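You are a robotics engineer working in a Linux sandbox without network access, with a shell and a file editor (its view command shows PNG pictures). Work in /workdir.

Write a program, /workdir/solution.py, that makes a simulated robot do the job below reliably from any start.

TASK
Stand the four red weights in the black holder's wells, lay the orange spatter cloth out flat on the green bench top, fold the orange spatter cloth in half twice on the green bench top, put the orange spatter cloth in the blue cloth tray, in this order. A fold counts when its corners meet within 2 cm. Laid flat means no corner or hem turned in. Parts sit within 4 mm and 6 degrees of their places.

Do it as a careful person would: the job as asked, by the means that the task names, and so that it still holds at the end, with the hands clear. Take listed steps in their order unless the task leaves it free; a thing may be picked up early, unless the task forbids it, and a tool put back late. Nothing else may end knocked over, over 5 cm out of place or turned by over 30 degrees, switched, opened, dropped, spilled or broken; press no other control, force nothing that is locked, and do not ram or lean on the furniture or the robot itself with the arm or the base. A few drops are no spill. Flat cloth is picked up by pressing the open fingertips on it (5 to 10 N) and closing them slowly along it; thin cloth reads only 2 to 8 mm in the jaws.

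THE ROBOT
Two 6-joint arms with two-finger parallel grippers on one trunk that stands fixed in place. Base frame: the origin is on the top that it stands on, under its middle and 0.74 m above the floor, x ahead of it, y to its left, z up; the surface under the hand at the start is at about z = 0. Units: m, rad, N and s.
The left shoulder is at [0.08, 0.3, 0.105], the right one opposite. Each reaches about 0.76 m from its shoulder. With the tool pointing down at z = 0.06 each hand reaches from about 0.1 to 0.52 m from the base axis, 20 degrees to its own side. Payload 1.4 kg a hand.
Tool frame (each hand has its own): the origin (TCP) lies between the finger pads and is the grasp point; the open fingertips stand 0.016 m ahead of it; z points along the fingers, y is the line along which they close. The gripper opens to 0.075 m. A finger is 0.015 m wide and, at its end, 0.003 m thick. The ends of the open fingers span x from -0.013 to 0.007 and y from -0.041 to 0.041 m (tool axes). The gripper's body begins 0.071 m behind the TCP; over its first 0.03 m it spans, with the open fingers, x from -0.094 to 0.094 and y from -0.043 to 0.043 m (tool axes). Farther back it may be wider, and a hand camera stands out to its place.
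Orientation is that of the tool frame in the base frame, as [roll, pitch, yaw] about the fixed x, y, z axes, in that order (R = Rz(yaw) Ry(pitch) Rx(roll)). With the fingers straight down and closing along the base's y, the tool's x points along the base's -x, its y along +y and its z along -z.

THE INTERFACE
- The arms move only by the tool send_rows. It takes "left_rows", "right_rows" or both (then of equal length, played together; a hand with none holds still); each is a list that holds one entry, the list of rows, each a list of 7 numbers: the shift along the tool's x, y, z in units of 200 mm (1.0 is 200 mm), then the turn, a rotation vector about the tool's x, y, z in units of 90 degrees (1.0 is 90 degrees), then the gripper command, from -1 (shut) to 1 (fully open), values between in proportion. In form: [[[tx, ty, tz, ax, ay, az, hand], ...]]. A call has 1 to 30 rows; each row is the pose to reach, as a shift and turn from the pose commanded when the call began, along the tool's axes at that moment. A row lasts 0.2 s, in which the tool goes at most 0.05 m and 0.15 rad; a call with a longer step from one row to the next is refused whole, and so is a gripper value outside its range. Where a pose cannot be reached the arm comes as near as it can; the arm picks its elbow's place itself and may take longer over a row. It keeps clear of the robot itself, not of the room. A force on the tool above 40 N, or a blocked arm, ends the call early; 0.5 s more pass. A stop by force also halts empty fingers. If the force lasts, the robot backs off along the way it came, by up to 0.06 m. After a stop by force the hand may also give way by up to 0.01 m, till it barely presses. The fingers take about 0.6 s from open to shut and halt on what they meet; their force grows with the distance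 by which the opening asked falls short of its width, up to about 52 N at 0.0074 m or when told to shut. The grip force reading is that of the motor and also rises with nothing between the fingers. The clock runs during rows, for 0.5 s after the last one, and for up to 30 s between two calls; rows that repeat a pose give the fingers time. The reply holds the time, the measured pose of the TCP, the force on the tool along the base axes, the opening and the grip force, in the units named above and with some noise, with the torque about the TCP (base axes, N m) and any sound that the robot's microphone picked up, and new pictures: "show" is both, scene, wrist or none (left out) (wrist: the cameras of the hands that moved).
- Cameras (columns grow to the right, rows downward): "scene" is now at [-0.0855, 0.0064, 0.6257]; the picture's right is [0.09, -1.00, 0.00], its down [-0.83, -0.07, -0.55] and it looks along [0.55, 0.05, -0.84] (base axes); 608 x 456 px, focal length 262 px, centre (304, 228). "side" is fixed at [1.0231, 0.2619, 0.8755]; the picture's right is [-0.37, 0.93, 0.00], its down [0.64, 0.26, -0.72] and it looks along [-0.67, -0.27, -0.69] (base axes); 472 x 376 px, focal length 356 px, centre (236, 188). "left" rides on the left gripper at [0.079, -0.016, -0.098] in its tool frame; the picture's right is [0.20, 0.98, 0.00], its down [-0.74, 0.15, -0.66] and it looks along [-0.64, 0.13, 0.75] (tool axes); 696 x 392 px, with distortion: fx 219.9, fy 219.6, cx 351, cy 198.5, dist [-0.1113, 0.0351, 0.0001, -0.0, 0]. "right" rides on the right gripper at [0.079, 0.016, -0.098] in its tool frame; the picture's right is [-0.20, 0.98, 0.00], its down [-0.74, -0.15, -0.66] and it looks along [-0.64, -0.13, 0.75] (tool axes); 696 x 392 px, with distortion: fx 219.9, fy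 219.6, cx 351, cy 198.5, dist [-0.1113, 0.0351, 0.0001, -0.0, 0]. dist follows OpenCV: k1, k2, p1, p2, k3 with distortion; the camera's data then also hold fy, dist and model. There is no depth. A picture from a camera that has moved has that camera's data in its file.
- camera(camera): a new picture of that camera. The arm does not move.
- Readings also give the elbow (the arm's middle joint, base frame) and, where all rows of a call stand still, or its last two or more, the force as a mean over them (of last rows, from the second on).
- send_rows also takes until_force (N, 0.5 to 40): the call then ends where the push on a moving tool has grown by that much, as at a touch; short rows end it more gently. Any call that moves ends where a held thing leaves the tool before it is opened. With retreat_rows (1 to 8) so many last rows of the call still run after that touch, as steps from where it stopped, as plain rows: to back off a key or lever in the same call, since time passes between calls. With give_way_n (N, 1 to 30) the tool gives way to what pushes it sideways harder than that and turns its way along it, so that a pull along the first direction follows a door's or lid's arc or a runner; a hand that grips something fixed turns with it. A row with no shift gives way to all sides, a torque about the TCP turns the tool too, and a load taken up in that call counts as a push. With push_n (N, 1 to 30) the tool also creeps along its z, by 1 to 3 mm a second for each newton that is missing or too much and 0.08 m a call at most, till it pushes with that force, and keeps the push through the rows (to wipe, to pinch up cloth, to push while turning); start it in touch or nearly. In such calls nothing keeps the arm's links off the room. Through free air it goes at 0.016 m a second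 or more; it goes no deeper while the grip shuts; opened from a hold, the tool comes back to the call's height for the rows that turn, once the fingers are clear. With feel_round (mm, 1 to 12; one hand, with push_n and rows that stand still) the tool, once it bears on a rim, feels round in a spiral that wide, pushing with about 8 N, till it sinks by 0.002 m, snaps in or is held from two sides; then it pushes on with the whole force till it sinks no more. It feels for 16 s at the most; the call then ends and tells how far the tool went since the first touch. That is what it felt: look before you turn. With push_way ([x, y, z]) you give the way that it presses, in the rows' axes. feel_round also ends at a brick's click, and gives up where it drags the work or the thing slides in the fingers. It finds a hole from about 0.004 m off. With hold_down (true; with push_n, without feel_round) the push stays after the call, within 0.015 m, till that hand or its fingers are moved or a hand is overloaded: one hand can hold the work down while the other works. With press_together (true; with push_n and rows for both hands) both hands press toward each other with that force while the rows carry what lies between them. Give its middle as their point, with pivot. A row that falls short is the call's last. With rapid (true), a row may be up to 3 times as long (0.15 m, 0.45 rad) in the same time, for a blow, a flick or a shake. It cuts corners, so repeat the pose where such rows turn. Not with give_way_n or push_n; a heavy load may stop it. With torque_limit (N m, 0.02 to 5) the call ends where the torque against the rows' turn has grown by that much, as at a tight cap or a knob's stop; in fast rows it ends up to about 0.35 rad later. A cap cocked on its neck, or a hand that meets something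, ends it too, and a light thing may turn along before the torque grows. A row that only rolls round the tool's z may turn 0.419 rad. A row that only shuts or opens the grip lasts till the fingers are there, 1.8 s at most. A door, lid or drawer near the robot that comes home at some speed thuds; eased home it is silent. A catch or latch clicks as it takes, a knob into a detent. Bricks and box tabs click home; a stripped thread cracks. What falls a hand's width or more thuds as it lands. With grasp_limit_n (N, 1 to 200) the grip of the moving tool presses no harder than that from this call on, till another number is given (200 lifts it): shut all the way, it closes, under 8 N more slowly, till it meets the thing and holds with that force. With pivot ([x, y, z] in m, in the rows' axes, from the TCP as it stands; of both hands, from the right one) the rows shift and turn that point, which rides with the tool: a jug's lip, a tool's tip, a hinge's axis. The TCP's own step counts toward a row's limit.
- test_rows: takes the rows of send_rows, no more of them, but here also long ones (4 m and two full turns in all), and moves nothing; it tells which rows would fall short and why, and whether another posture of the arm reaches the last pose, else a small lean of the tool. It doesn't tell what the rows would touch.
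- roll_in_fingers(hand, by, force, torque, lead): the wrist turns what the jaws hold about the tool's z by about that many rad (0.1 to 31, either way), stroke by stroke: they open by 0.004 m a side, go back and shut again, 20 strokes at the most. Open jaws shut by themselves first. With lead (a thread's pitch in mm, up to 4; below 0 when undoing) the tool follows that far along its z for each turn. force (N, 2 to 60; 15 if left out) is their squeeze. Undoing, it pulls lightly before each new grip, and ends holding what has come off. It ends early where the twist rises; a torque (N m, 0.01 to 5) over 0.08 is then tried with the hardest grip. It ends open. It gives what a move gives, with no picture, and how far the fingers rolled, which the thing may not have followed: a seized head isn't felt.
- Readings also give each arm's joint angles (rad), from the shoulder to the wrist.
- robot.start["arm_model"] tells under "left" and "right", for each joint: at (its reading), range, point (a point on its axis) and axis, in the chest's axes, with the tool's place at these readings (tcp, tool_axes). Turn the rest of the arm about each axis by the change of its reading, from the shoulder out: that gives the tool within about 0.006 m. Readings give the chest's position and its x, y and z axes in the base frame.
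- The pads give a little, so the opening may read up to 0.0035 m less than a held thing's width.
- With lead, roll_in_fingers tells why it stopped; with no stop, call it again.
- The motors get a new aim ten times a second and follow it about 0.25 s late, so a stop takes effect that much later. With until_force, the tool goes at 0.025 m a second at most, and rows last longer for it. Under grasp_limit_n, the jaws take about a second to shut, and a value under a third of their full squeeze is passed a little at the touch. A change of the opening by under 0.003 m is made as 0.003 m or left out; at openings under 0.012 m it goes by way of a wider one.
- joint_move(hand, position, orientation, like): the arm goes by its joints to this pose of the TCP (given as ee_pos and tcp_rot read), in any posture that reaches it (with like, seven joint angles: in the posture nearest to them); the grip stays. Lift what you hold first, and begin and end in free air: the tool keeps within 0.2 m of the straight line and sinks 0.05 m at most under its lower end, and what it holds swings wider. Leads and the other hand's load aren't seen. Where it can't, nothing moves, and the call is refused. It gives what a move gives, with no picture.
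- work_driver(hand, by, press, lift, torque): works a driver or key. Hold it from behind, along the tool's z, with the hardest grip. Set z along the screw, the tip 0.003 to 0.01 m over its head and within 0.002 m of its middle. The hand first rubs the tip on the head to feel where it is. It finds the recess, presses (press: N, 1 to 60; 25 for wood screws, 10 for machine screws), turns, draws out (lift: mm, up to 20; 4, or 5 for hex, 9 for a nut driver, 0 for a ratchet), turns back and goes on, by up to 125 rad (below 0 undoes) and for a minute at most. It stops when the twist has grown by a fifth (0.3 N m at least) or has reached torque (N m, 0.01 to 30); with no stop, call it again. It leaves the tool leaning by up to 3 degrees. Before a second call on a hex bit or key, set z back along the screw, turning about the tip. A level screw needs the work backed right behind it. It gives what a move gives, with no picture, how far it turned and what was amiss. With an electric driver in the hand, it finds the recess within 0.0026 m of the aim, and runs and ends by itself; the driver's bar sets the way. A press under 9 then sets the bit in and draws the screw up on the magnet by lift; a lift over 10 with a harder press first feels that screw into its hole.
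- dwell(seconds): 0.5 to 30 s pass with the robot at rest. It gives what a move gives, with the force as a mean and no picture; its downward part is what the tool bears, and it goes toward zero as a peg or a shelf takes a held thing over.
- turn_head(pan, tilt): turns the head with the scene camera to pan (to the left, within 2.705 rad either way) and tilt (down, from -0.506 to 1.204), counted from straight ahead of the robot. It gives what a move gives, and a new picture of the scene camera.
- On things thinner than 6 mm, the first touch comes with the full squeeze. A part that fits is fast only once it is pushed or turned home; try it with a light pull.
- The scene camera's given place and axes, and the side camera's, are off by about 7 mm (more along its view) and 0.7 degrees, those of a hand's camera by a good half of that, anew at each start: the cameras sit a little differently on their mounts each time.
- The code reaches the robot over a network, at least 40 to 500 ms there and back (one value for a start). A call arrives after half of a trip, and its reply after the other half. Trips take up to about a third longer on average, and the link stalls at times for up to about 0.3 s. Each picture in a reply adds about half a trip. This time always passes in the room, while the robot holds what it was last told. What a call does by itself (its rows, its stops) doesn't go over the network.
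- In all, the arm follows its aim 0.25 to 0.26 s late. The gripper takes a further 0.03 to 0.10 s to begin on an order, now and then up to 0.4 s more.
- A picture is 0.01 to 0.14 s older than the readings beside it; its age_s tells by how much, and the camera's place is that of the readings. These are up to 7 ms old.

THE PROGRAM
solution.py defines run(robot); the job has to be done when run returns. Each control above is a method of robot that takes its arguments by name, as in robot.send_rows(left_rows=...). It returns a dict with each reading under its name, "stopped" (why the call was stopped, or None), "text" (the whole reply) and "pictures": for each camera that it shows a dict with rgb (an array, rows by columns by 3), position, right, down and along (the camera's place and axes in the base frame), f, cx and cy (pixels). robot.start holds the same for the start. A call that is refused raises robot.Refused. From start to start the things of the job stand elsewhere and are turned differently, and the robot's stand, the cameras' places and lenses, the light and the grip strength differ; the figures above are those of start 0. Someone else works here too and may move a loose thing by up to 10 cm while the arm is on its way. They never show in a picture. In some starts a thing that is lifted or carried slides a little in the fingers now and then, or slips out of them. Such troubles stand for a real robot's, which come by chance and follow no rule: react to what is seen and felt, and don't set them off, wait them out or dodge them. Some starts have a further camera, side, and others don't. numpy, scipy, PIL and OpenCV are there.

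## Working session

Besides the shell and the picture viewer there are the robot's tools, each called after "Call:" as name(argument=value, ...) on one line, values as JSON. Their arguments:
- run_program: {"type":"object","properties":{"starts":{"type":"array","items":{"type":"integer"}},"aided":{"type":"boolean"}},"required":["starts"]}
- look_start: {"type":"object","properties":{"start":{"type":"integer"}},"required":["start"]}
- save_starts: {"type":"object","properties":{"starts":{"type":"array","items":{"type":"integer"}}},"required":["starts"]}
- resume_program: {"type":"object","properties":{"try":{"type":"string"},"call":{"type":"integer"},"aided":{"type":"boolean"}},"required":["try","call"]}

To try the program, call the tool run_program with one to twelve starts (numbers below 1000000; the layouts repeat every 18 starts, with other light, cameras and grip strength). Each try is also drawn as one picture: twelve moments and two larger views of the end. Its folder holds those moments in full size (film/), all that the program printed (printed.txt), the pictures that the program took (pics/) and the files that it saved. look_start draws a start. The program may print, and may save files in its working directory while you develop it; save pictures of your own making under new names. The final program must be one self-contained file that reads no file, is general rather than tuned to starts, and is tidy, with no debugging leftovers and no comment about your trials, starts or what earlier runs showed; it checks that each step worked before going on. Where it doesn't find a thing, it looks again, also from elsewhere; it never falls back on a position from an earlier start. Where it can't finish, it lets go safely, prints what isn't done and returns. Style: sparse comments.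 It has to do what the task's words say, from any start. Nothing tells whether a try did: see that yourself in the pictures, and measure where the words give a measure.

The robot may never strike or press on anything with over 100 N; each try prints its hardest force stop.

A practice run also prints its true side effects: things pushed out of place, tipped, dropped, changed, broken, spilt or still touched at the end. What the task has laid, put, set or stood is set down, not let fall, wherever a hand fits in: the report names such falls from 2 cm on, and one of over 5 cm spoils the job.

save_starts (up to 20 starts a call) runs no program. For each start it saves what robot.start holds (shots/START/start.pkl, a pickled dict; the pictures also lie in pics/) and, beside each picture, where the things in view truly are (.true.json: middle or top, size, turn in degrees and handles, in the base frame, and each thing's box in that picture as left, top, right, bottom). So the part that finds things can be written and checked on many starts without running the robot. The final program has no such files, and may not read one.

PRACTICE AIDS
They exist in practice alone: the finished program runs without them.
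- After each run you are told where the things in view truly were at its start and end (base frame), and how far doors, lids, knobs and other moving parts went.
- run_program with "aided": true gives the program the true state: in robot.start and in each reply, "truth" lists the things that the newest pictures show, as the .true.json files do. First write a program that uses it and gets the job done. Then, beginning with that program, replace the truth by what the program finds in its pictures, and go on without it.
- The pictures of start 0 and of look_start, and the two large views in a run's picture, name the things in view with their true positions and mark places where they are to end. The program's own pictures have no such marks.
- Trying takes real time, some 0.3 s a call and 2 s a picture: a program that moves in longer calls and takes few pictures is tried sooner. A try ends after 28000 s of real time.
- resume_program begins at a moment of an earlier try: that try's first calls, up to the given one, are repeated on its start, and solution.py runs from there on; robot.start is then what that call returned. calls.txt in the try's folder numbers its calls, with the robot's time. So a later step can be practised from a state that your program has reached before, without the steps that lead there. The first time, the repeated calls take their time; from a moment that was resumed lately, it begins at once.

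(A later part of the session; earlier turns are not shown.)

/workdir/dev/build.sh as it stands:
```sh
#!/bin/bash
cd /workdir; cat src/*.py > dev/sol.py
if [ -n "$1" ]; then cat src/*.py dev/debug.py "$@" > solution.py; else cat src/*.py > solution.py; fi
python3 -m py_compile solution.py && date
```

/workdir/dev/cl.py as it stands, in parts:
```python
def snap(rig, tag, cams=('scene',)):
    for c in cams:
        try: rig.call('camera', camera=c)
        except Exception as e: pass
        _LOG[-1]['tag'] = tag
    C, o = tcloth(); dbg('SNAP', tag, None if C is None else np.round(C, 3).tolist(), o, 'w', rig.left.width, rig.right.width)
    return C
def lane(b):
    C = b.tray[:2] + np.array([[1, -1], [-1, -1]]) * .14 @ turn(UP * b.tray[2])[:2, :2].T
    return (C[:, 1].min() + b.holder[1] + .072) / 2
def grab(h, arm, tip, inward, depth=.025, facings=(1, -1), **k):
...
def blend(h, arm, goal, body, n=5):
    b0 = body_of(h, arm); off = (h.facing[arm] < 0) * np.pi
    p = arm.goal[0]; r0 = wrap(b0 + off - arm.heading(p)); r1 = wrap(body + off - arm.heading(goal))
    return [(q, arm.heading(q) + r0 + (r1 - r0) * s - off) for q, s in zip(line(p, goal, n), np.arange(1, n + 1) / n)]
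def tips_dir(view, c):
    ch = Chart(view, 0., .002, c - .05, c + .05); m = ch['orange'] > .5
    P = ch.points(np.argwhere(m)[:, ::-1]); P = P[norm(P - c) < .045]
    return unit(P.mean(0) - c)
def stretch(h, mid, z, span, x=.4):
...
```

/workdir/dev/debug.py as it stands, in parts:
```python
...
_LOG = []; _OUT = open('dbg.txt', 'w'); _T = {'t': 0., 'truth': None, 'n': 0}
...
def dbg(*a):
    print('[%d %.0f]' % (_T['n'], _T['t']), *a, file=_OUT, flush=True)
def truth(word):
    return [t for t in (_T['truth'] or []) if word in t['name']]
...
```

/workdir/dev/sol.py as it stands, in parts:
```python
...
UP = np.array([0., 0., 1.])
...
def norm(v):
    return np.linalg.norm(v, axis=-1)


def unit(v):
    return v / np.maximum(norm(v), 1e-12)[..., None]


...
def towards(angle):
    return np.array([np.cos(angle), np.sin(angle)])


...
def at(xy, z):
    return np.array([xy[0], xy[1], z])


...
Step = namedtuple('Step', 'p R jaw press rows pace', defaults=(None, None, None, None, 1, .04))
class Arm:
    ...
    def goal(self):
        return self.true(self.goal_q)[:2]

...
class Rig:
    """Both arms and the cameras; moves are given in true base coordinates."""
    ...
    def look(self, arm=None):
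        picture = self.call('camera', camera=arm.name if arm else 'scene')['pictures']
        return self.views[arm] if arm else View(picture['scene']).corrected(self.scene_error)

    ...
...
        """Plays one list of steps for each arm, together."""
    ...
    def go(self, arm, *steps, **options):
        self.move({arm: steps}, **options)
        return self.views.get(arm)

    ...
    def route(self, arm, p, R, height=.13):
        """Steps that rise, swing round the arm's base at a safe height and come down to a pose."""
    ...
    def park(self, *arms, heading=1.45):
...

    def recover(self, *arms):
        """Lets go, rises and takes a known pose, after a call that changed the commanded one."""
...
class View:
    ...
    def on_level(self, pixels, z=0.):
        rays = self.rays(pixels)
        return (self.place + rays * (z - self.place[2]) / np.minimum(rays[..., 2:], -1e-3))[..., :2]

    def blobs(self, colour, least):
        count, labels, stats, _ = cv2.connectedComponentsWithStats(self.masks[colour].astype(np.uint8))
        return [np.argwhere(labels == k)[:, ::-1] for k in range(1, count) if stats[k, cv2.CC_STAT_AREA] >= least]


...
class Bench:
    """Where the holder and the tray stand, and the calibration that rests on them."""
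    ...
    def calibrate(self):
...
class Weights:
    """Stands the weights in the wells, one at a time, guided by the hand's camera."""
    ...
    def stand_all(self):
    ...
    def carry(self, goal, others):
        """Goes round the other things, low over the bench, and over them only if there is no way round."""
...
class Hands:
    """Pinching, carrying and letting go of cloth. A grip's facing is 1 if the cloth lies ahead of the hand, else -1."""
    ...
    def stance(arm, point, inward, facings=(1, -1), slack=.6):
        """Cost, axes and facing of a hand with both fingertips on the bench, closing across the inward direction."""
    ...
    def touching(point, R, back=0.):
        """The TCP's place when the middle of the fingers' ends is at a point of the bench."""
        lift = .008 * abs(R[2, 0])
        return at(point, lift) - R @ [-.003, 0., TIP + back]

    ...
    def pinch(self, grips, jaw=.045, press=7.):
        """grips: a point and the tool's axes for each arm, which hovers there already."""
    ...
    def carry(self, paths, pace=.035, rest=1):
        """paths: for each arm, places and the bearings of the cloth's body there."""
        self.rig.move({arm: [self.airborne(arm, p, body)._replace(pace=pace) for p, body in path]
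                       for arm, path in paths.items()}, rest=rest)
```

View /workdir/view/a.png

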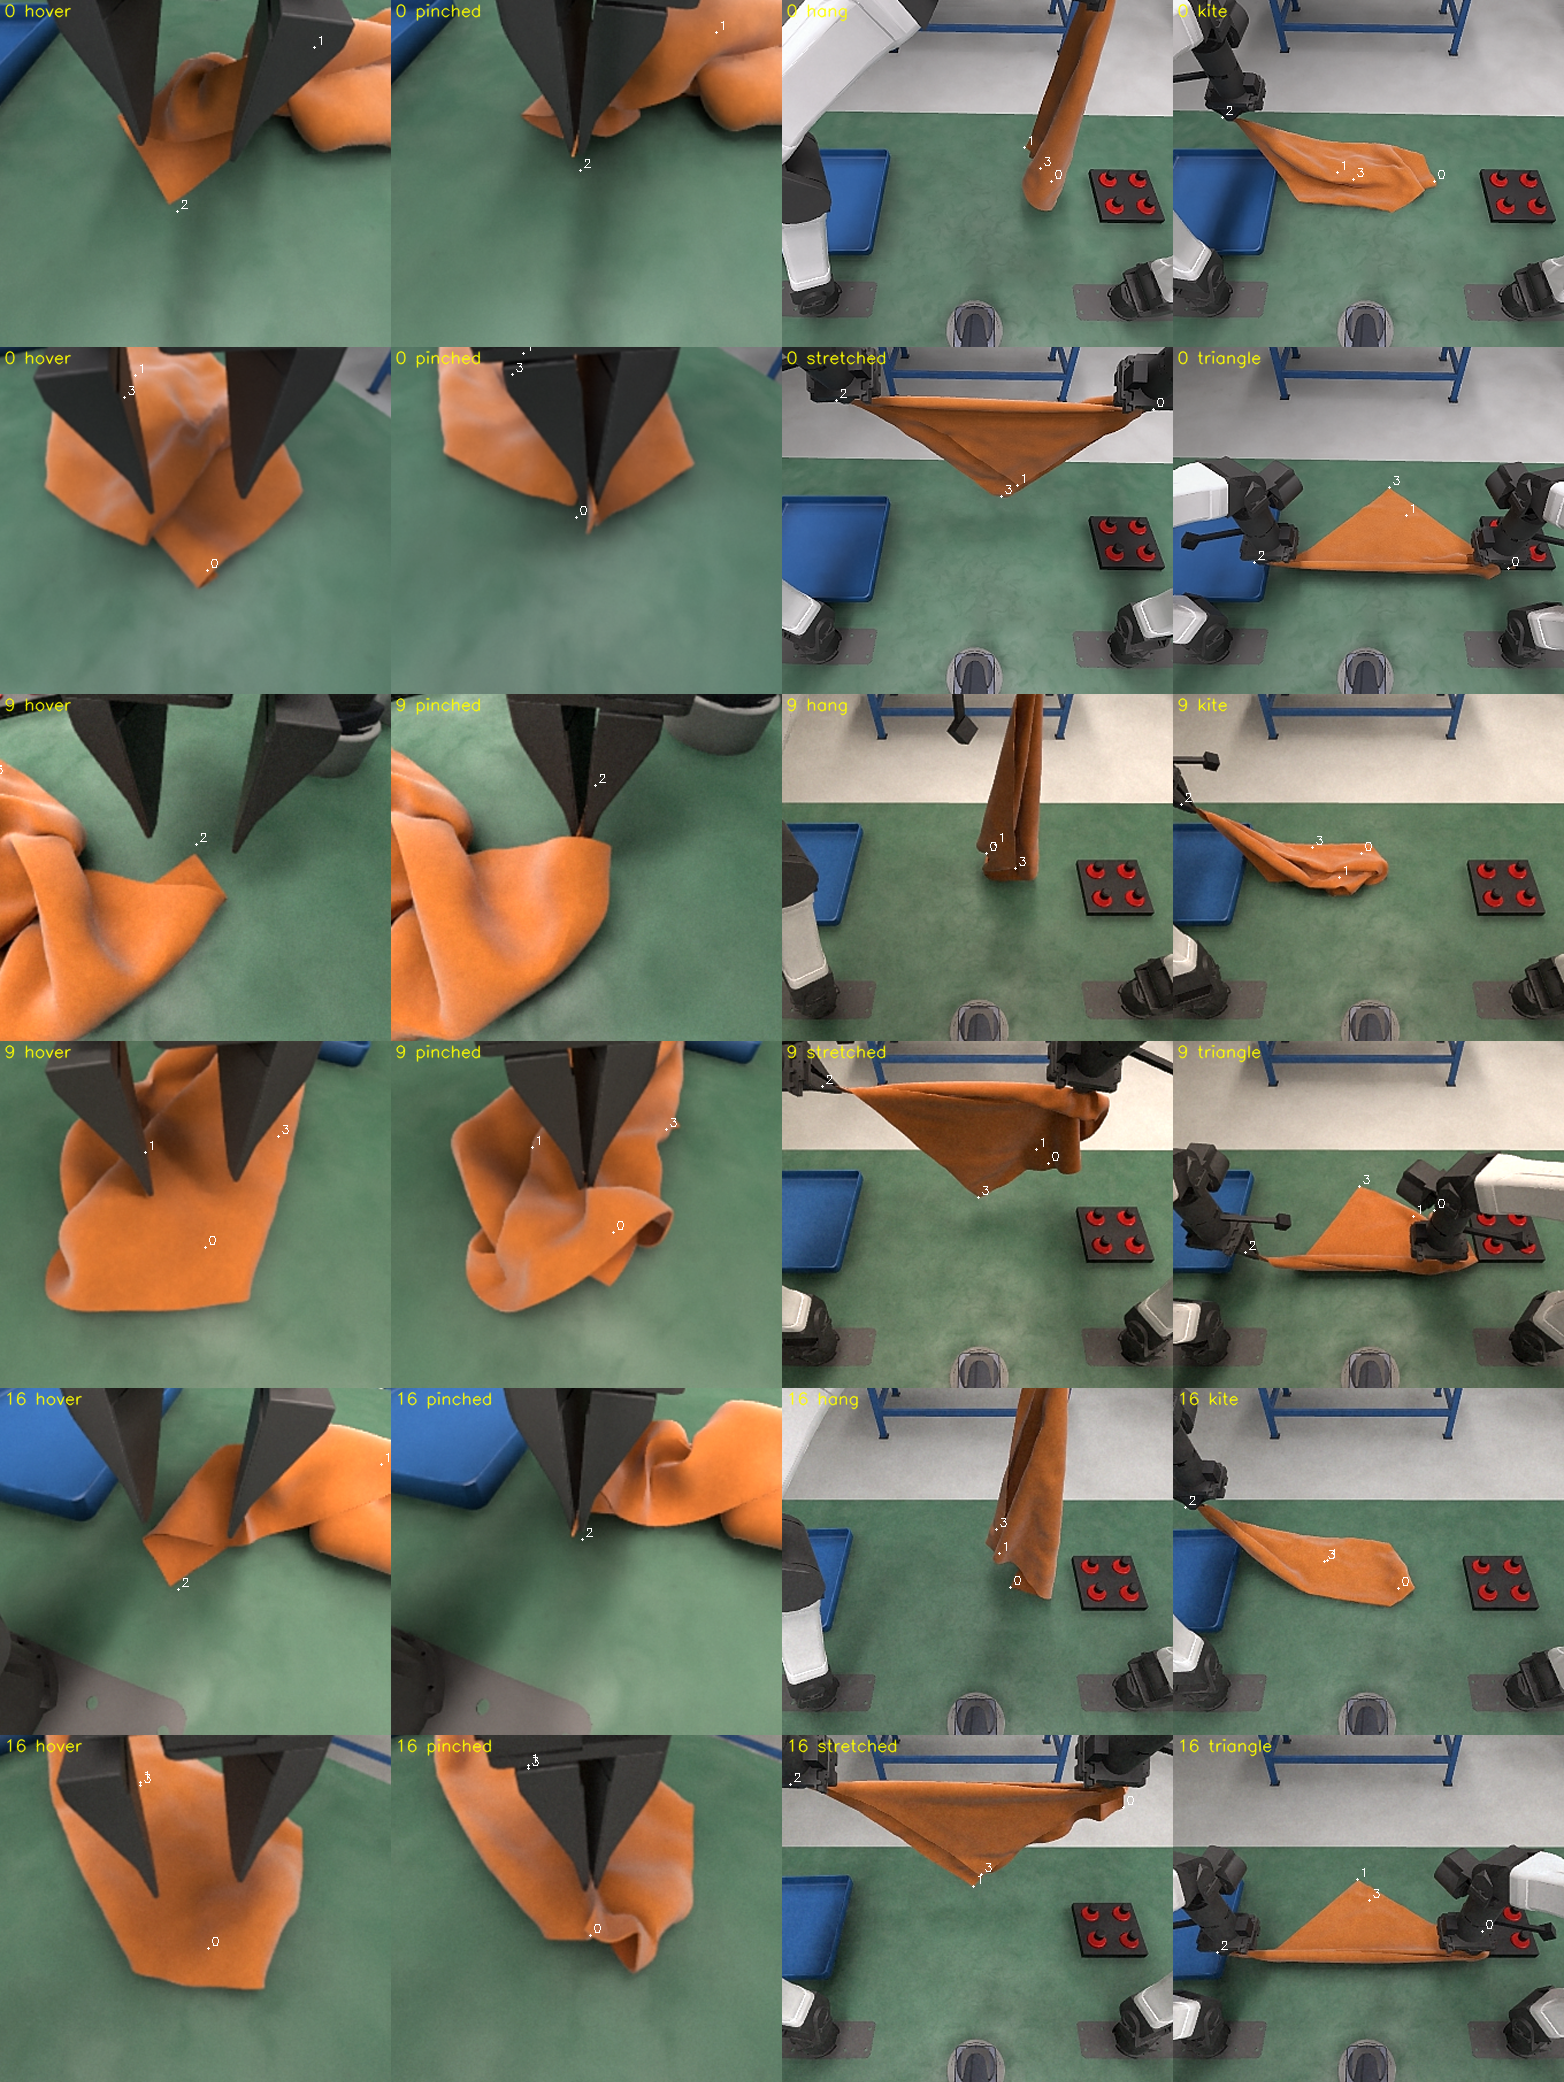

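```bash
cd /workdir && cat >> dev/cl.py <<'E'
def put(h, goals, press=3., jaw=.045):
    """goals: arm -> (point, inward)"""
    rig = h.rig; st = {}
    for a, (point, inward) in goals.items():
        cost, R, f = h.stance(a, point, inward, (h.facing[a],), slack=.9); dbg('put stance', a.name, cost)
        st[a] = (point, R if R is not None else a.goal[1])
    rig.move({a: [Step(h.touching(p, R, .012), R, pace=.02), Step(h.touching(p, R), pace=.008), Step(press=press, rows=2),
                  Step(jaw=jaw, rows=6), Step(press=0.), Step(h.touching(p, R, .05), pace=.02)] for a, (p, R) in st.items()}, look=True)
    _LOG[-1]['tag'] = 'put'
def grab2(h, goals, slack=.3, jaw=.045, press=7., facings=(1, -1)):
    rig = h.rig; st = {}
    for a, (point, inward) in goals.items():
        cost, R, h.facing[a] = h.stance(a, point, inward, facings, slack=slack); dbg('stance', a.name, point, cost, h.facing[a]); st[a] = (point, R)
    rig.move({a: rig.route(a, h.touching(p, R, .05), R) + [Step(jaw=jaw)] for a, (p, R) in st.items()}, look=True); _LOG[-1]['tag'] = 'hover'
    got = h.pinch(st, jaw, press); dbg('pinched', [(a.name, a.width) for a in st])
    for a in st: rig.look(a); _LOG[-1]['tag'] = 'pinched'
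    return got
def flatten_truth(rig, b, h):
    A, B = rig.arms; mid = lane(b); far = truth('bench')[0]['top'][0] + .36
    C = snap(rig, 'start')
    for k in range(3):
        try:
            if grab(h, A, C[2, :2], tips_dir(rig.look(), C[2, :2]), depth=.025 + .008 * k): break
        except Stopped: rig.recover(A)
        rig.park(A); C = snap(rig, 'start')
    top = np.array([.36, mid - .1, .52])
    up = at(A.goal[0][:2] * .7 + top[:2] * .3, .22)
    h.carry({A: blend(h, A, up, -np.pi / 2 if h.facing[A] > 0 else np.pi, 3)}, rest=0)
    h.carry({A: blend(h, A, top, -2.3 if h.facing[A] > 0 else np.pi - .8)}, rest=1)
    h.carry({A: blend(h, A, np.array([.4, mid + .42, .17]), -np.pi / 2, 7)}, pace=.035)
    C = snap(rig, 'kite'); v = rig.look()
    P = v.on_level(max(v.blobs('orange', 100), key=len)); tip = P[np.argmax(norm(P - A.goal[0][:2]))]
    grab(h, B, tip, tips_dir(v, tip))
    span = stretch(h, mid + .04, .32, .42)
    def both(x, z, y, n=4, body=0.): return {a: blend(h, a, np.array([x, y + a.side * span / 2, z]), -a.side * (np.pi / 2 - body), n) for a in rig.arms}
    y = mid + .3 - span / 2
    h.carry(both(.52, .3, y)); h.carry(both(.22, .09, y), pace=.03)
    h.carry({B: blend(h, B, np.array([.2, mid - .08, .04]), np.pi / 2, 3)})
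    rig.go(B, Step(jaw=.06, rows=3), Step(B.goal[0] + .05 * UP)); rig.park(B)
    C = snap(rig, 'triangle'); k = 1 if C[1, 0] > C[3, 0] else 3
    grab(h, B, C[k, :2], tips_dir(rig.look(), C[k, :2]))
    span = stretch(h, mid, .44, .33) - .005
    snap(rig, 'edge', ('scene', 'side'))
    h.carry(both(far + .03, .44, mid), rest=2); h.carry(both(far + .03, .25, mid)); 
    near = far - .015 - .4 + .018
    h.carry(both(near + .15, .1, mid), pace=.03); h.carry(both(near + .01, .04, mid, body=.7), pace=.02)
    snap(rig, 'laid', ('scene',))
    put(h, {a: (np.array([near, mid + a.side * span / 2]), towards(-a.side * np.pi / 4)) for a in rig.arms})
    rig.park(*rig.arms)
    return snap(rig, 'flat'), mid
def sides(C):
    """near-left, far-left, far-right, near-right"""
    P = C[:, :2]; m = P.mean(0)
    return np.array([P[np.argmax((P - m) @ d)] for d in ([-1, 1], [1, 1], [1, -1], [-1, -1])])
E
cat > dev/e_c2.py <<'E'
@guarded
def run(robot):
    rig = Rig(robot); b = Bench(rig); b.calibrate(); Weights(rig, b).stand_all()
    h = Hands(rig); A, B = rig.arms
    C, mid = flatten_truth(rig, b, h)
    dbg('sides', norm(C - np.roll(C, 1, 0)))
    Q = sides(C); l, r = (Q[0] + Q[1]) / 2, (Q[2] + Q[3]) / 2; e = unit(r - l)
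    grab2(h, {A: (l + .016 * e, e), B: (r - .016 * e, -e)}, slack=0., jaw=.03, facings=(1,))
    span = norm(r - l) - .032
    def both(x, z, n=4): return {a: blend(h, a, np.array([x, mid + a.side * span / 2, z]), -a.side * np.pi / 2, n) for a in rig.arms}
    h.carry(both(.44, .24), pace=.03); h.carry(both(.5, .23, 2), rest=2)
    snap(rig, 'doubled', ('side',))
    h.carry(both(.25, .04), pace=.025)
    put(h, {a: (np.array([.24, mid + a.side * span / 2]), towards(-a.side * np.pi / 2)) for a in rig.arms}, press=0., jaw=.03)
    rig.park(*rig.arms); snap(rig, 'fold1')
E
cat >> dev/debug.py <<'E'
_BENCH = []
_binit = Bench.__init__
def _bi(self, rig): _binit(self, rig); _BENCH.append(self)
Bench.__init__ = _bi
_save = save_log
def save_log(robot):
    b = _BENCH[-1] if _BENCH else None
    extra = dict(holder=b.holder, tray=b.tray) if b else {}
    _pk.dump(dict(start=globals().get('_START', robot.start), log=_LOG, **extra), open('log.pkl', 'wb'))
E
bash dev/build.sh dev/cl.py dev/e_c2.py
```

```text
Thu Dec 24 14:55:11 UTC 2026
```

Call:
run_program(starts=[0,6,11,16], aided=true)

```text
start 0: the program ran to its end; ended at 207 s after 70 calls; force stops 0; side effects: spatter cloth is still touched; picture: runs/010_start0/film.png
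truly, at the start (base frame, m): red cloth weight middle [0.548, -0.45, 0.023], turned 55.0 degrees; red cloth weight middle [0.45, -0.443, 0.023], turned -7.0 degrees; red cloth weight middle [0.445, -0.352, 0.023], turned 62.0 degrees; red cloth weight middle [0.568, -0.256, 0.023], turned -40.0 degrees; orange spatter cloth middle [0.322, -0.056, 0.022], its own corners [[0.328, -0.189, 0.001], [0.403, -0.066, 0.002], [0.209, 0.06, 0.001], [0.334, -0.161, 0.05]], 19% lying open; green bench top top [0.235, 0.0, 0.0], turned 90.0 degrees; cloth tray top [0.287, 0.364, 0.004], turned 91.0 degrees; blue cloth tray middle [0.287, 0.364, 0.015], turned 91.0 degrees
truly, at the end (base frame, m): red cloth weight middle [0.348, -0.399, 0.028], turned 56.0 degrees; red cloth weight middle [0.272, -0.396, 0.028], turned -11.0 degrees; red cloth weight middle [0.272, -0.323, 0.028], turned 64.0 degrees; red cloth weight middle [0.347, -0.323, 0.028], turned -49.0 degrees; orange spatter cloth middle [0.373, 0.127, 0.031], its own corners [[0.384, -0.121, 0.005], [0.422, 0.09, 0.001], [0.4, 0.395, 0.162], [0.424, 0.063, 0.001]], 28% lying open; green bench top top [0.235, 0.0, 0.0], turned 90.0 degrees; cloth tray top [0.287, 0.364, 0.004], turned 91.0 degrees; blue cloth tray middle [0.287, 0.364, 0.015], turned 91.0 degrees
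 grips.items()}, rest=0)
                   ^^^^^^^^^^^^^^^^^^^^^^^^^^^^^^^^^^^^^^^^^^^^^^
  File "solution.py", line 231, in move
    self.play(tracks, look, rest)
    ~~~~~~~~~^^^^^^^^^^^^^^^^^^^^
  File "solution.py", line 264, in play
    raise Stopped(reply['stopped'])
<run_path>.Stopped: stopped in row 14 (right hand): the held thing left the tool; the commanded pose is now the measured one

start 6: the program ran to its end; ended at 337 s after 124 calls; force stops 0; side effects: none; picture: runs/010_start6/film.png
truly, at the start (base frame, m): red cloth weight middle [0.449, -0.206, 0.023], turned -71.0 degrees; red cloth weight middle [0.51, -0.119, 0.023], turned 10.0 degrees; red cloth weight middle [0.441, -0.109, 0.023], turned 30.0 degrees; red cloth weight middle [0.529, -0.019, 0.023], turned -167.0 degrees; orange spatter cloth middle [0.38, 0.248, 0.023], its own corners [[0.424, 0.125, 0.001], [0.463, 0.265, 0.001], [0.233, 0.319, 0.001], [0.421, 0.141, 0.027]], 16% lying open; green bench top top [0.235, 0.25, 0.0], turned 90.0 degrees; cloth tray top [0.274, 0.555, 0.004], turned 105.0 degrees; blue cloth tray middle [0.274, 0.555, 0.015], turned 105.0 degrees
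truly, at the end (base frame, m): red cloth weight middle [0.272, -0.074, 0.028], turned -38.0 degrees; red cloth weight middle [0.346, -0.146, 0.028], turned 14.0 degrees; red cloth weight middle [0.272, -0.148, 0.028], turned 40.0 degrees; red cloth weight middle [0.349, -0.074, 0.033], turned -161.0 degrees; orange spatter cloth middle [0.36, 0.231, 0.008], its own corners [[0.497, 0.164, 0.009], [0.315, 0.191, 0.002], [0.448, 0.409, 0.001], [0.373, 0.294, 0.028]], 34% lying open; green bench top top [0.235, 0.25, 0.0], turned 90.0 degrees; cloth tray top [0.274, 0.555, 0.004], turned 105.0 degrees; blue cloth tray middle [0.274, 0.555, 0.015], turned 105.0 degrees

start 11: the program ran to its end; ended at 324 s after 163 calls; force stops 0; side effects: none; picture: runs/010_start11/film.png
truly, at the start (base frame, m): red cloth weight middle [0.453, -0.339, 0.023], turned -57.0 degrees; red cloth weight middle [0.444, -0.246, 0.023], turned 156.0 degrees; red cloth weight middle [0.274, -0.233, 0.023], turned 61.0 degrees; red cloth weight middle [0.4, -0.439, 0.023], turned -140.0 degrees; orange spatter cloth middle [0.299, -0.006, 0.021], its own corners [[0.337, -0.127, 0.001], [0.397, 0.0, 0.003], [0.154, 0.066, 0.001], [0.306, -0.109, 0.003]], 20% lying open; green bench top top [0.185, 0.0, 0.0], turned 90.0 degrees; cloth tray top [0.357, 0.269, 0.004], turned 93.0 degrees; blue cloth tray middle [0.357, 0.269, 0.015], turned 93.0 degrees
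truly, at the end (base frame, m): red cloth weight middle [0.453, -0.339, 0.023], turned -57.0 degrees; red cloth weight middle [0.444, -0.246, 0.023], turned 156.0 degrees; red cloth weight middle [0.223, -0.396, 0.028], turned 15.0 degrees; red cloth weight middle [0.23, -0.332, 0.027], turned -119.0 degrees; orange spatter cloth middle [0.299, -0.006, 0.021], its own corners [[0.337, -0.127, 0.001], [0.397, 0.0, 0.003], [0.154, 0.066, 0.001], [0.306, -0.109, 0.003]], 20% lying open; green bench top top [0.185, 0.0, 0.0], turned 90.0 degrees; cloth tray top [0.357, 0.269, 0.004], turned 93.0 degrees; blue cloth tray middle [0.357, 0.269, 0.015], turned 93.0 degrees
942, in g
    f(robot)
    ~^^^^^^^
  File "solution.py", line 1054, in run
    rig = Rig(robot); b = Bench(rig); b.calibrate(); Weights(rig, b).stand_all()
                                                     ~~~~~~~~~~~~~~~~~~~~~~~~~^^
  File "solution.py", line 685, in stand_all
    raise Unfinished('not all weights stand in the wells')
<run_path>.Unfinished: not all weights stand in the wells

start 16: the program ran to its end; ended at 346 s after 133 calls; force stops 0; side effects: spatter cloth is still touched; picture: runs/010_start16/film.png
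truly, at the start (base frame, m): red cloth weight middle [0.436, -0.221, 0.023], turned 67.0 degrees; red cloth weight middle [0.447, -0.362, 0.023], turned 47.0 degrees; red cloth weight middle [0.516, -0.195, 0.023], turned -90.0 degrees; red cloth weight middle [0.505, -0.441, 0.023], turned 49.0 degrees; orange spatter cloth middle [0.265, 0.1, 0.022], its own corners [[0.245, -0.031, 0.001], [0.344, 0.072, 0.002], [0.155, 0.233, 0.001], [0.251, -0.006, 0.033]], 19% lying open; green bench top top [0.235, 0.05, 0.0], turned 90.0 degrees; cloth tray top [0.318, 0.458, 0.004], turned 92.0 degrees; blue cloth tray middle [0.318, 0.458, 0.015], turned 92.0 degrees
truly, at the end (base frame, m): red cloth weight middle [0.272, -0.274, 0.028], turned 73.0 degrees; red cloth weight middle [0.273, -0.346, 0.028], turned 44.0 degrees; red cloth weight middle [0.346, -0.273, 0.028], turned -97.0 degrees; red cloth weight middle [0.345, -0.347, 0.028], turned 57.0 degrees; orange spatter cloth middle [0.339, 0.009, 0.004], its own corners [[0.52, -0.202, 0.001], [0.243, -0.16, 0.019], [0.225, 0.211, 0.005], [0.528, 0.209, 0.002]], 79% lying open; green bench top top [0.235, 0.05, 0.0], turned 90.0 degrees; cloth tray top [0.318, 0.458, 0.004], turned 92.0 degrees; blue cloth tray middle [0.318, 0.458, 0.015], turned 92.0 degrees
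 grips.items()}, rest=0)
                   ^^^^^^^^^^^^^^^^^^^^^^^^^^^^^^^^^^^^^^^^^^^^^^
  File "solution.py", line 231, in move
    self.play(tracks, look, rest)
    ~~~~~~~~~^^^^^^^^^^^^^^^^^^^^
  File "solution.py", line 264, in play
    raise Stopped(reply['stopped'])
<run_path>.Stopped: stopped in row 14 (right hand): the held thing left the tool; the commanded pose is now the measured one
```

```bash
cd /workdir; ls; ls runs | tail -20; wc -l src/*.py dev/*.py; cat src/1_core.py
```

```text
__pycache__
dev
pics
runs
shots
solution.py
src
start0
view
006_start17
006_start3
006_start5
006_start7
007_start1
007_start10
007_start3
007_start7
008_start10
008_start13
008_start3
008_start7
009_start0
009_start12
009_start16
009_start9
010_start0
010_start11
010_start16
010_start6
   305 src/1_core.py
   213 src/2_vision.py
   136 src/3_setup.py
   198 src/4_weights.py
    57 src/5_hands.py
    95 dev/cl.py
    47 dev/debug.py
    19 dev/e_c1.py
    15 dev/e_c2.py
    18 dev/e_cal.py
     8 dev/e_w.py
    34 dev/kin.py
    97 dev/l.py
    63 dev/lib0.py
    12 dev/mont.py
    15 dev/mt.py
    59 dev/off.py
   909 dev/sol.py
    22 dev/t1.py
     9 dev/t10.py
    39 dev/t2.py
    10 dev/t3.py
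    17 dev/t4.py
    10 dev/t5.py
    16 dev/t6.py
    22 dev/t7.py
    18 dev/t8.py
    15 dev/t9.py
    24 dev/trace.py
    13 dev/truths.py
    43 dev/vis0.py
  2558 total
"""Stands the weights in the holder, then spreads the cloth, folds it twice and lays it in the tray."""
import itertools
from collections import namedtuple

import cv2
import numpy as np
from scipy.ndimage import map_coordinates
from scipy.optimize import least_squares
from scipy.spatial.transform import Rotation

UP = np.array([0., 0., 1.])
TIP = .016
OPEN = .075


class Unfinished(Exception):
    pass


class Stopped(Exception):
    pass


# ---------------------------------------------------------------- geometry

def turn(vector):
    return cv2.Rodrigues(np.asarray(vector, float))[0]


def turn_of(R):
    return Rotation.from_matrix(R).as_rotvec()


def norm(v):
    return np.linalg.norm(v, axis=-1)


def unit(v):
    return v / np.maximum(norm(v), 1e-12)[..., None]


def bearing(v):
    return np.arctan2(v[1], v[0])


def towards(angle):
    return np.array([np.cos(angle), np.sin(angle)])


def across(v):
    return np.stack([-v[..., 1], v[..., 0]], -1)


def wrap(angle):
    return (angle + np.pi) % (2 * np.pi) - np.pi


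def at(xy, z):
    return np.array([xy[0], xy[1], z])


def tool(heading, lean=0., roll=0.):
    """Fingers down, leaning towards the heading and closing across it, then rolled about themselves."""
    return turn(UP * heading) @ turn([0, -lean, 0]) @ np.diag([-1., 1., -1.]) @ turn(-UP * roll)


def gap_to_path(points, a, b):
    share = np.clip((points - a) @ (b - a) / max((b - a) @ (b - a), 1e-9), 0, 1)
    return norm(points - a - share[:, None] * (b - a)).min(initial=1.)


# ---------------------------------------------------------------- arms

Step = namedtuple('Step', 'p R jaw press rows pace', defaults=(None, None, None, None, 1, .04))


class Arm:
    """Kinematics of one arm, with the calibrated difference between its readings and the truth."""
    JOINTS = [0, 1, 3, 4, 5, 6]
    STIFFNESS = np.array([80., 80., 80., 20., 10., 10.])
    SAG = np.array([0., -.002, .002, -.002, 0., 0.])
    LAG, LAG_PER_REACH = np.array([.005, .004, .015, .017, .009, .01]), np.array([0., .04, 0., 0., 0., 0.])

    def __init__(self, name, start):
        model, chest = start['arm_model'][name], np.array(start['chest position'])
        self.name, self.side = name, 1 if name == 'left' else -1
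        self.home = np.array(model['at'])[self.JOINTS]
        self.low, self.high = np.array(model['range'])[self.JOINTS].T
        self.low[2] = .25
        self.points = np.array(model['point'])[self.JOINTS] + chest
        self.axes = unit(np.array(model['axis'])[self.JOINTS])
        self.tcp = np.array(model['tcp']) + chest
        self.tcp_axes = Rotation.from_matrix(np.array(model['tool_axes']).T).as_matrix()
        self.base = self.points[0, :2]
        self.home_jacobian = self.chain(self.posture(at(self.base + [.34, 0], .1)))[2][:3]
        self.error = np.zeros(9)
        self.way = np.zeros(6)
        self.jaw, self.press = OPEN, 0.
        self.read(start)
        self.rebase()
        camera = start['pictures'][name]
        p, R = self.reading
        self.lens_turn = Rotation.from_matrix(np.array([camera[k] for k in ('right', 'down', 'along')]) @ R).as_matrix()
        self.lens_place = R.T @ (camera['position'] - p)

    def posture(self, p):
        return np.array([bearing(p[:2] - self.base) * self.axes[0, 2], .4, 1.45, 1.2, 1.57, 0.])

    def chain(self, q):
        R, t, points, axes = np.eye(3), np.zeros(3), [], []
        for axis, point, angle in zip(self.axes, self.points, q - self.home):
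            points.append(R @ point + t)
            axes.append(R @ axis)
            Q = turn(axis * angle)
            t, R = t + R @ (point - Q @ point), R @ Q
        p, axes = R @ self.tcp + t, np.array(axes)
        return p, R @ self.tcp_axes, np.vstack([np.cross(axes, p - np.array(points)).T, axes.T])

    def true(self, q, error=None):
        error = self.error if error is None else error
        p, R, J = self.chain(q + error[:6])
        return p + error[6:9] - self.home_jacobian @ error[:6], R, J

    def solve(self, p, R, q=None, margin=.07, model=None):
        """Joint readings that put the tool at a pose, or as near as they can, and the miss."""
        q = self.posture(p) if q is None else q
        low, high = self.low + margin, self.high - margin
        for _ in range(25):
            now, axes, J = (model or self.true)(q)
            miss = np.r_[p - now, .1 * turn_of(R @ axes.T)]
            if norm(miss) < 5e-5:
                break
            J[3:] *= .1
            pull = J.T @ miss
            J[:, ((q <= low) & (pull < 0)) | ((q >= high) & (pull > 0))] = 0
            change = J.T @ np.linalg.solve(J @ J.T + 2e-5 * np.eye(6), miss)
            q = np.clip(q + change / max(1., 2 * np.abs(change).max()), low, high)
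            if norm(change) < 1e-4:
                break
        return q, norm(miss)

    def reaches(self, p, R):
        return self.solve(p, R)[1] < 5e-4

    def heading(self, p):
        return bearing(p[:2] - self.base)

    def least_lean(self, points, heading=None, start=0., roll=0.):
        for lean in np.arange(start, 1.9, .07):
            if all(self.reaches(p, tool(self.heading(p) if heading is None else heading, lean, roll)) for p in points):
                return lean
        return None

    def read(self, reply):
        self.reading = (np.array(reply[self.name + '_ee_pos']),
                        Rotation.from_euler('xyz', reply[self.name + '_tcp_rot']).as_matrix())
        angles = np.array(reply[self.name + '_joint angles'])[self.JOINTS]
        self.q = self.solve(*self.reading, angles, -.1, self.chain)[0]
        self.width = reply[self.name + '_width']
        self.force = np.array(reply.get(self.name + '_mean force', reply[self.name + '_contact_force']))

    def rebase(self):
        self.aim, self.goal_q, self.press = self.reading, self.q, 0.

    @property
    def pose(self):
        return self.true(self.q)[:2]

    @property
    def goal(self):
        return self.true(self.goal_q)[:2]

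    def command(self, p, R, press):
        """The pose to ask for, so that the soft joints come to rest at p, R and press down."""
        q = self.solve(p, R, self.goal_q, .03)[0]
        self.way = np.clip(self.way + (q - self.goal_q) / .003, -1, 1)
        self.goal_q, self.press = q, press
        bend = -press * self.chain(q)[2][2] / self.STIFFNESS
        lag = self.LAG + self.LAG_PER_REACH * norm(p[:2] - self.base)
        return self.chain(np.clip(q + self.SAG + lag * self.way + bend, self.low, self.high))[:2]


class Rig:
    """Both arms and the cameras; moves are given in true base coordinates."""

    def __init__(self, robot):
        self.robot = robot
        self.left, self.right = self.arms = [Arm(name, robot.start) for name in ('left', 'right')]
        self.scene_error = np.zeros(6)
        self.views = {}

    def call(self, name, **arguments):
        reply = getattr(self.robot, name)(**arguments)
        for arm in self.arms:
            if arm.name + '_ee_pos' in reply:
                arm.read(reply)
        self.views = {arm: View(reply['pictures'][arm.name], arm) for arm in self.arms
                      if arm.name in reply.get('pictures', {})}
        return reply

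    def look(self, arm=None):
        picture = self.call('camera', camera=arm.name if arm else 'scene')['pictures']
        return self.views[arm] if arm else View(picture['scene']).corrected(self.scene_error)

    def anchor(self, arm, p, R):
        """A move by the joints, after which the commanded pose is known again."""
        q = arm.solve(p, R)[0]
        aim = arm.chain(q)[:2]
        self.call('joint_move', hand=arm.name, position=aim[0].tolist(),
                  orientation=Rotation.from_matrix(aim[1]).as_euler('xyz').tolist(),
                  like=np.insert(q, 2, 0.).tolist())
        arm.aim, arm.goal_q, arm.press = aim, q, 0.

    def move(self, plans, look=False, rest=1):
        """Plays one list of steps for each arm, together."""
        tracks = {arm: [] for arm in plans}
        for steps in zip(*plans.values()):
            legs, count = [], 1
            for arm, step in zip(plans, steps):
                p, R = arm.goal
                shift = np.zeros(3) if step.p is None else step.p - p
                twist = np.zeros(3) if step.R is None else turn_of(step.R @ R.T)
                legs.append((arm, step, p, R, shift, twist, arm.jaw, arm.press))
                count = max(count, step.rows, int(np.ceil(max(norm(shift) / step.pace, norm(twist) / .12))))
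            for arm, step, p, R, shift, twist, jaw, press in legs:
                arm.jaw = jaw if step.jaw is None else step.jaw
                end = press if step.press is None else step.press
                for share in np.arange(1, count + 1) / count:
                    pose = arm.command(p + share * shift, turn(share * twist) @ R, press + share * (end - press))
                    tracks[arm].append((*pose, jaw + share * (arm.jaw - jaw) if step.rows > 1 else arm.jaw))
        self.play(tracks, look, rest)

    def go(self, arm, *steps, **options):
        self.move({arm: steps}, **options)
        return self.views.get(arm)

    def play(self, tracks, look, rest):
        rows, last = [], [arm.aim for arm in tracks]
        for row in zip(*tracks.values()):
            twists = [turn_of(new[1] @ old[1].T) for old, new in zip(last, row)]
            parts = int(max(max(norm(new[0] - old[0]) / .049, norm(twist) / .148)
                            for old, new, twist in zip(last, row, twists))) + 1
            rows += [[(old[0] + share * (new[0] - old[0]), turn(share * twist) @ old[1], new[2])
                      for old, new, twist in zip(last, row, twists)] for share in np.arange(1, parts + 1) / parts]
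            last = row
        rows += rows[-1:] * rest
        while rows:
            count = 1
            while count < min(30, len(rows)) and all(
                    norm(turn_of(arm.aim[1].T @ row[1])) < 2.9 for arm, row in zip(tracks, rows[count])):
                count += 1
            batch, rows, arguments = rows[:count], rows[count:], {}
            for i, arm in enumerate(tracks):
                p, R = arm.aim
                arguments[arm.name + '_rows'] = [[
                    [*(R.T @ (row[i][0] - p) / .2).tolist(), *(turn_of(R.T @ row[i][1]) / (np.pi / 2)).tolist(),
                     float(np.clip(2 * row[i][2] / OPEN - 1, -1, 1))] for row in batch]]
            reply = self.call('send_rows', show='wrist' if look and not rows else 'none', **arguments)
            for i, arm in enumerate(tracks):
                arm.aim = batch[-1][i][:2]
            if reply['stopped']:
                for arm in tracks:
                    arm.rebase()
                raise Stopped(reply['stopped'])

    def park_step(self, arm, heading=1.45):
        heading *= arm.side
        return Step(at(arm.base + .28 * towards(heading), .14), tool(heading, .2), press=0.)

    def route(self, arm, p, R, height=.13):
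        """Steps that rise, swing round the arm's base at a safe height and come down to a pose."""
        now, axes = arm.goal
        steps = []
        for share in (0, .25, .5, .75, 1):
            heading = arm.heading(now) + share * wrap(arm.heading(p) - arm.heading(now))
            reach = norm(now[:2] - arm.base) * (1 - share) + norm(p[:2] - arm.base) * share
            point = at(arm.base + reach * towards(heading), max(height, now[2] + share * (p[2] - now[2])))
            ends = [turn(UP * (heading - arm.heading(x))) @ Q for x, Q in ((now, axes), (p, R))]
            rolls = [arm.solve(x, Q)[0][5] for x, Q in ((now, axes), (p, R))]
            spin = -arm.axes[5] @ arm.tcp_axes[:, 2] * (rolls[0] - rolls[1])
            twist = turn_of(ends[1] @ turn(-UP * spin) @ ends[0].T)
            Q = turn(share * twist) @ ends[0] @ turn(UP * spin * share)
            for lean in np.arange(0, .8, .1):
                leant = turn(lean * at(-across(towards(heading)), 0)) @ Q
                if arm.reaches(point, leant):
                    Q = leant
                    break
            steps.append(Step(point, Q, press=0.))
        return steps + [Step(p, R)]

    def park(self, *arms, heading=1.45):
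        self.move({arm: self.route(arm, *self.park_step(arm, heading)[:2]) for arm in arms}, rest=0)

    def recover(self, *arms):
        """Lets go, rises and takes a known pose, after a call that changed the commanded one."""
        for arm in arms:
            for _ in range(3):
                arm.rebase()
                p, R = arm.goal
                try:
                    self.go(arm, Step(jaw=max(arm.jaw, .045), rows=4), Step(at(p, max(p[2], .1))))
                    break
                except Stopped:
                    pass
            self.anchor(arm, *arm.goal)
```

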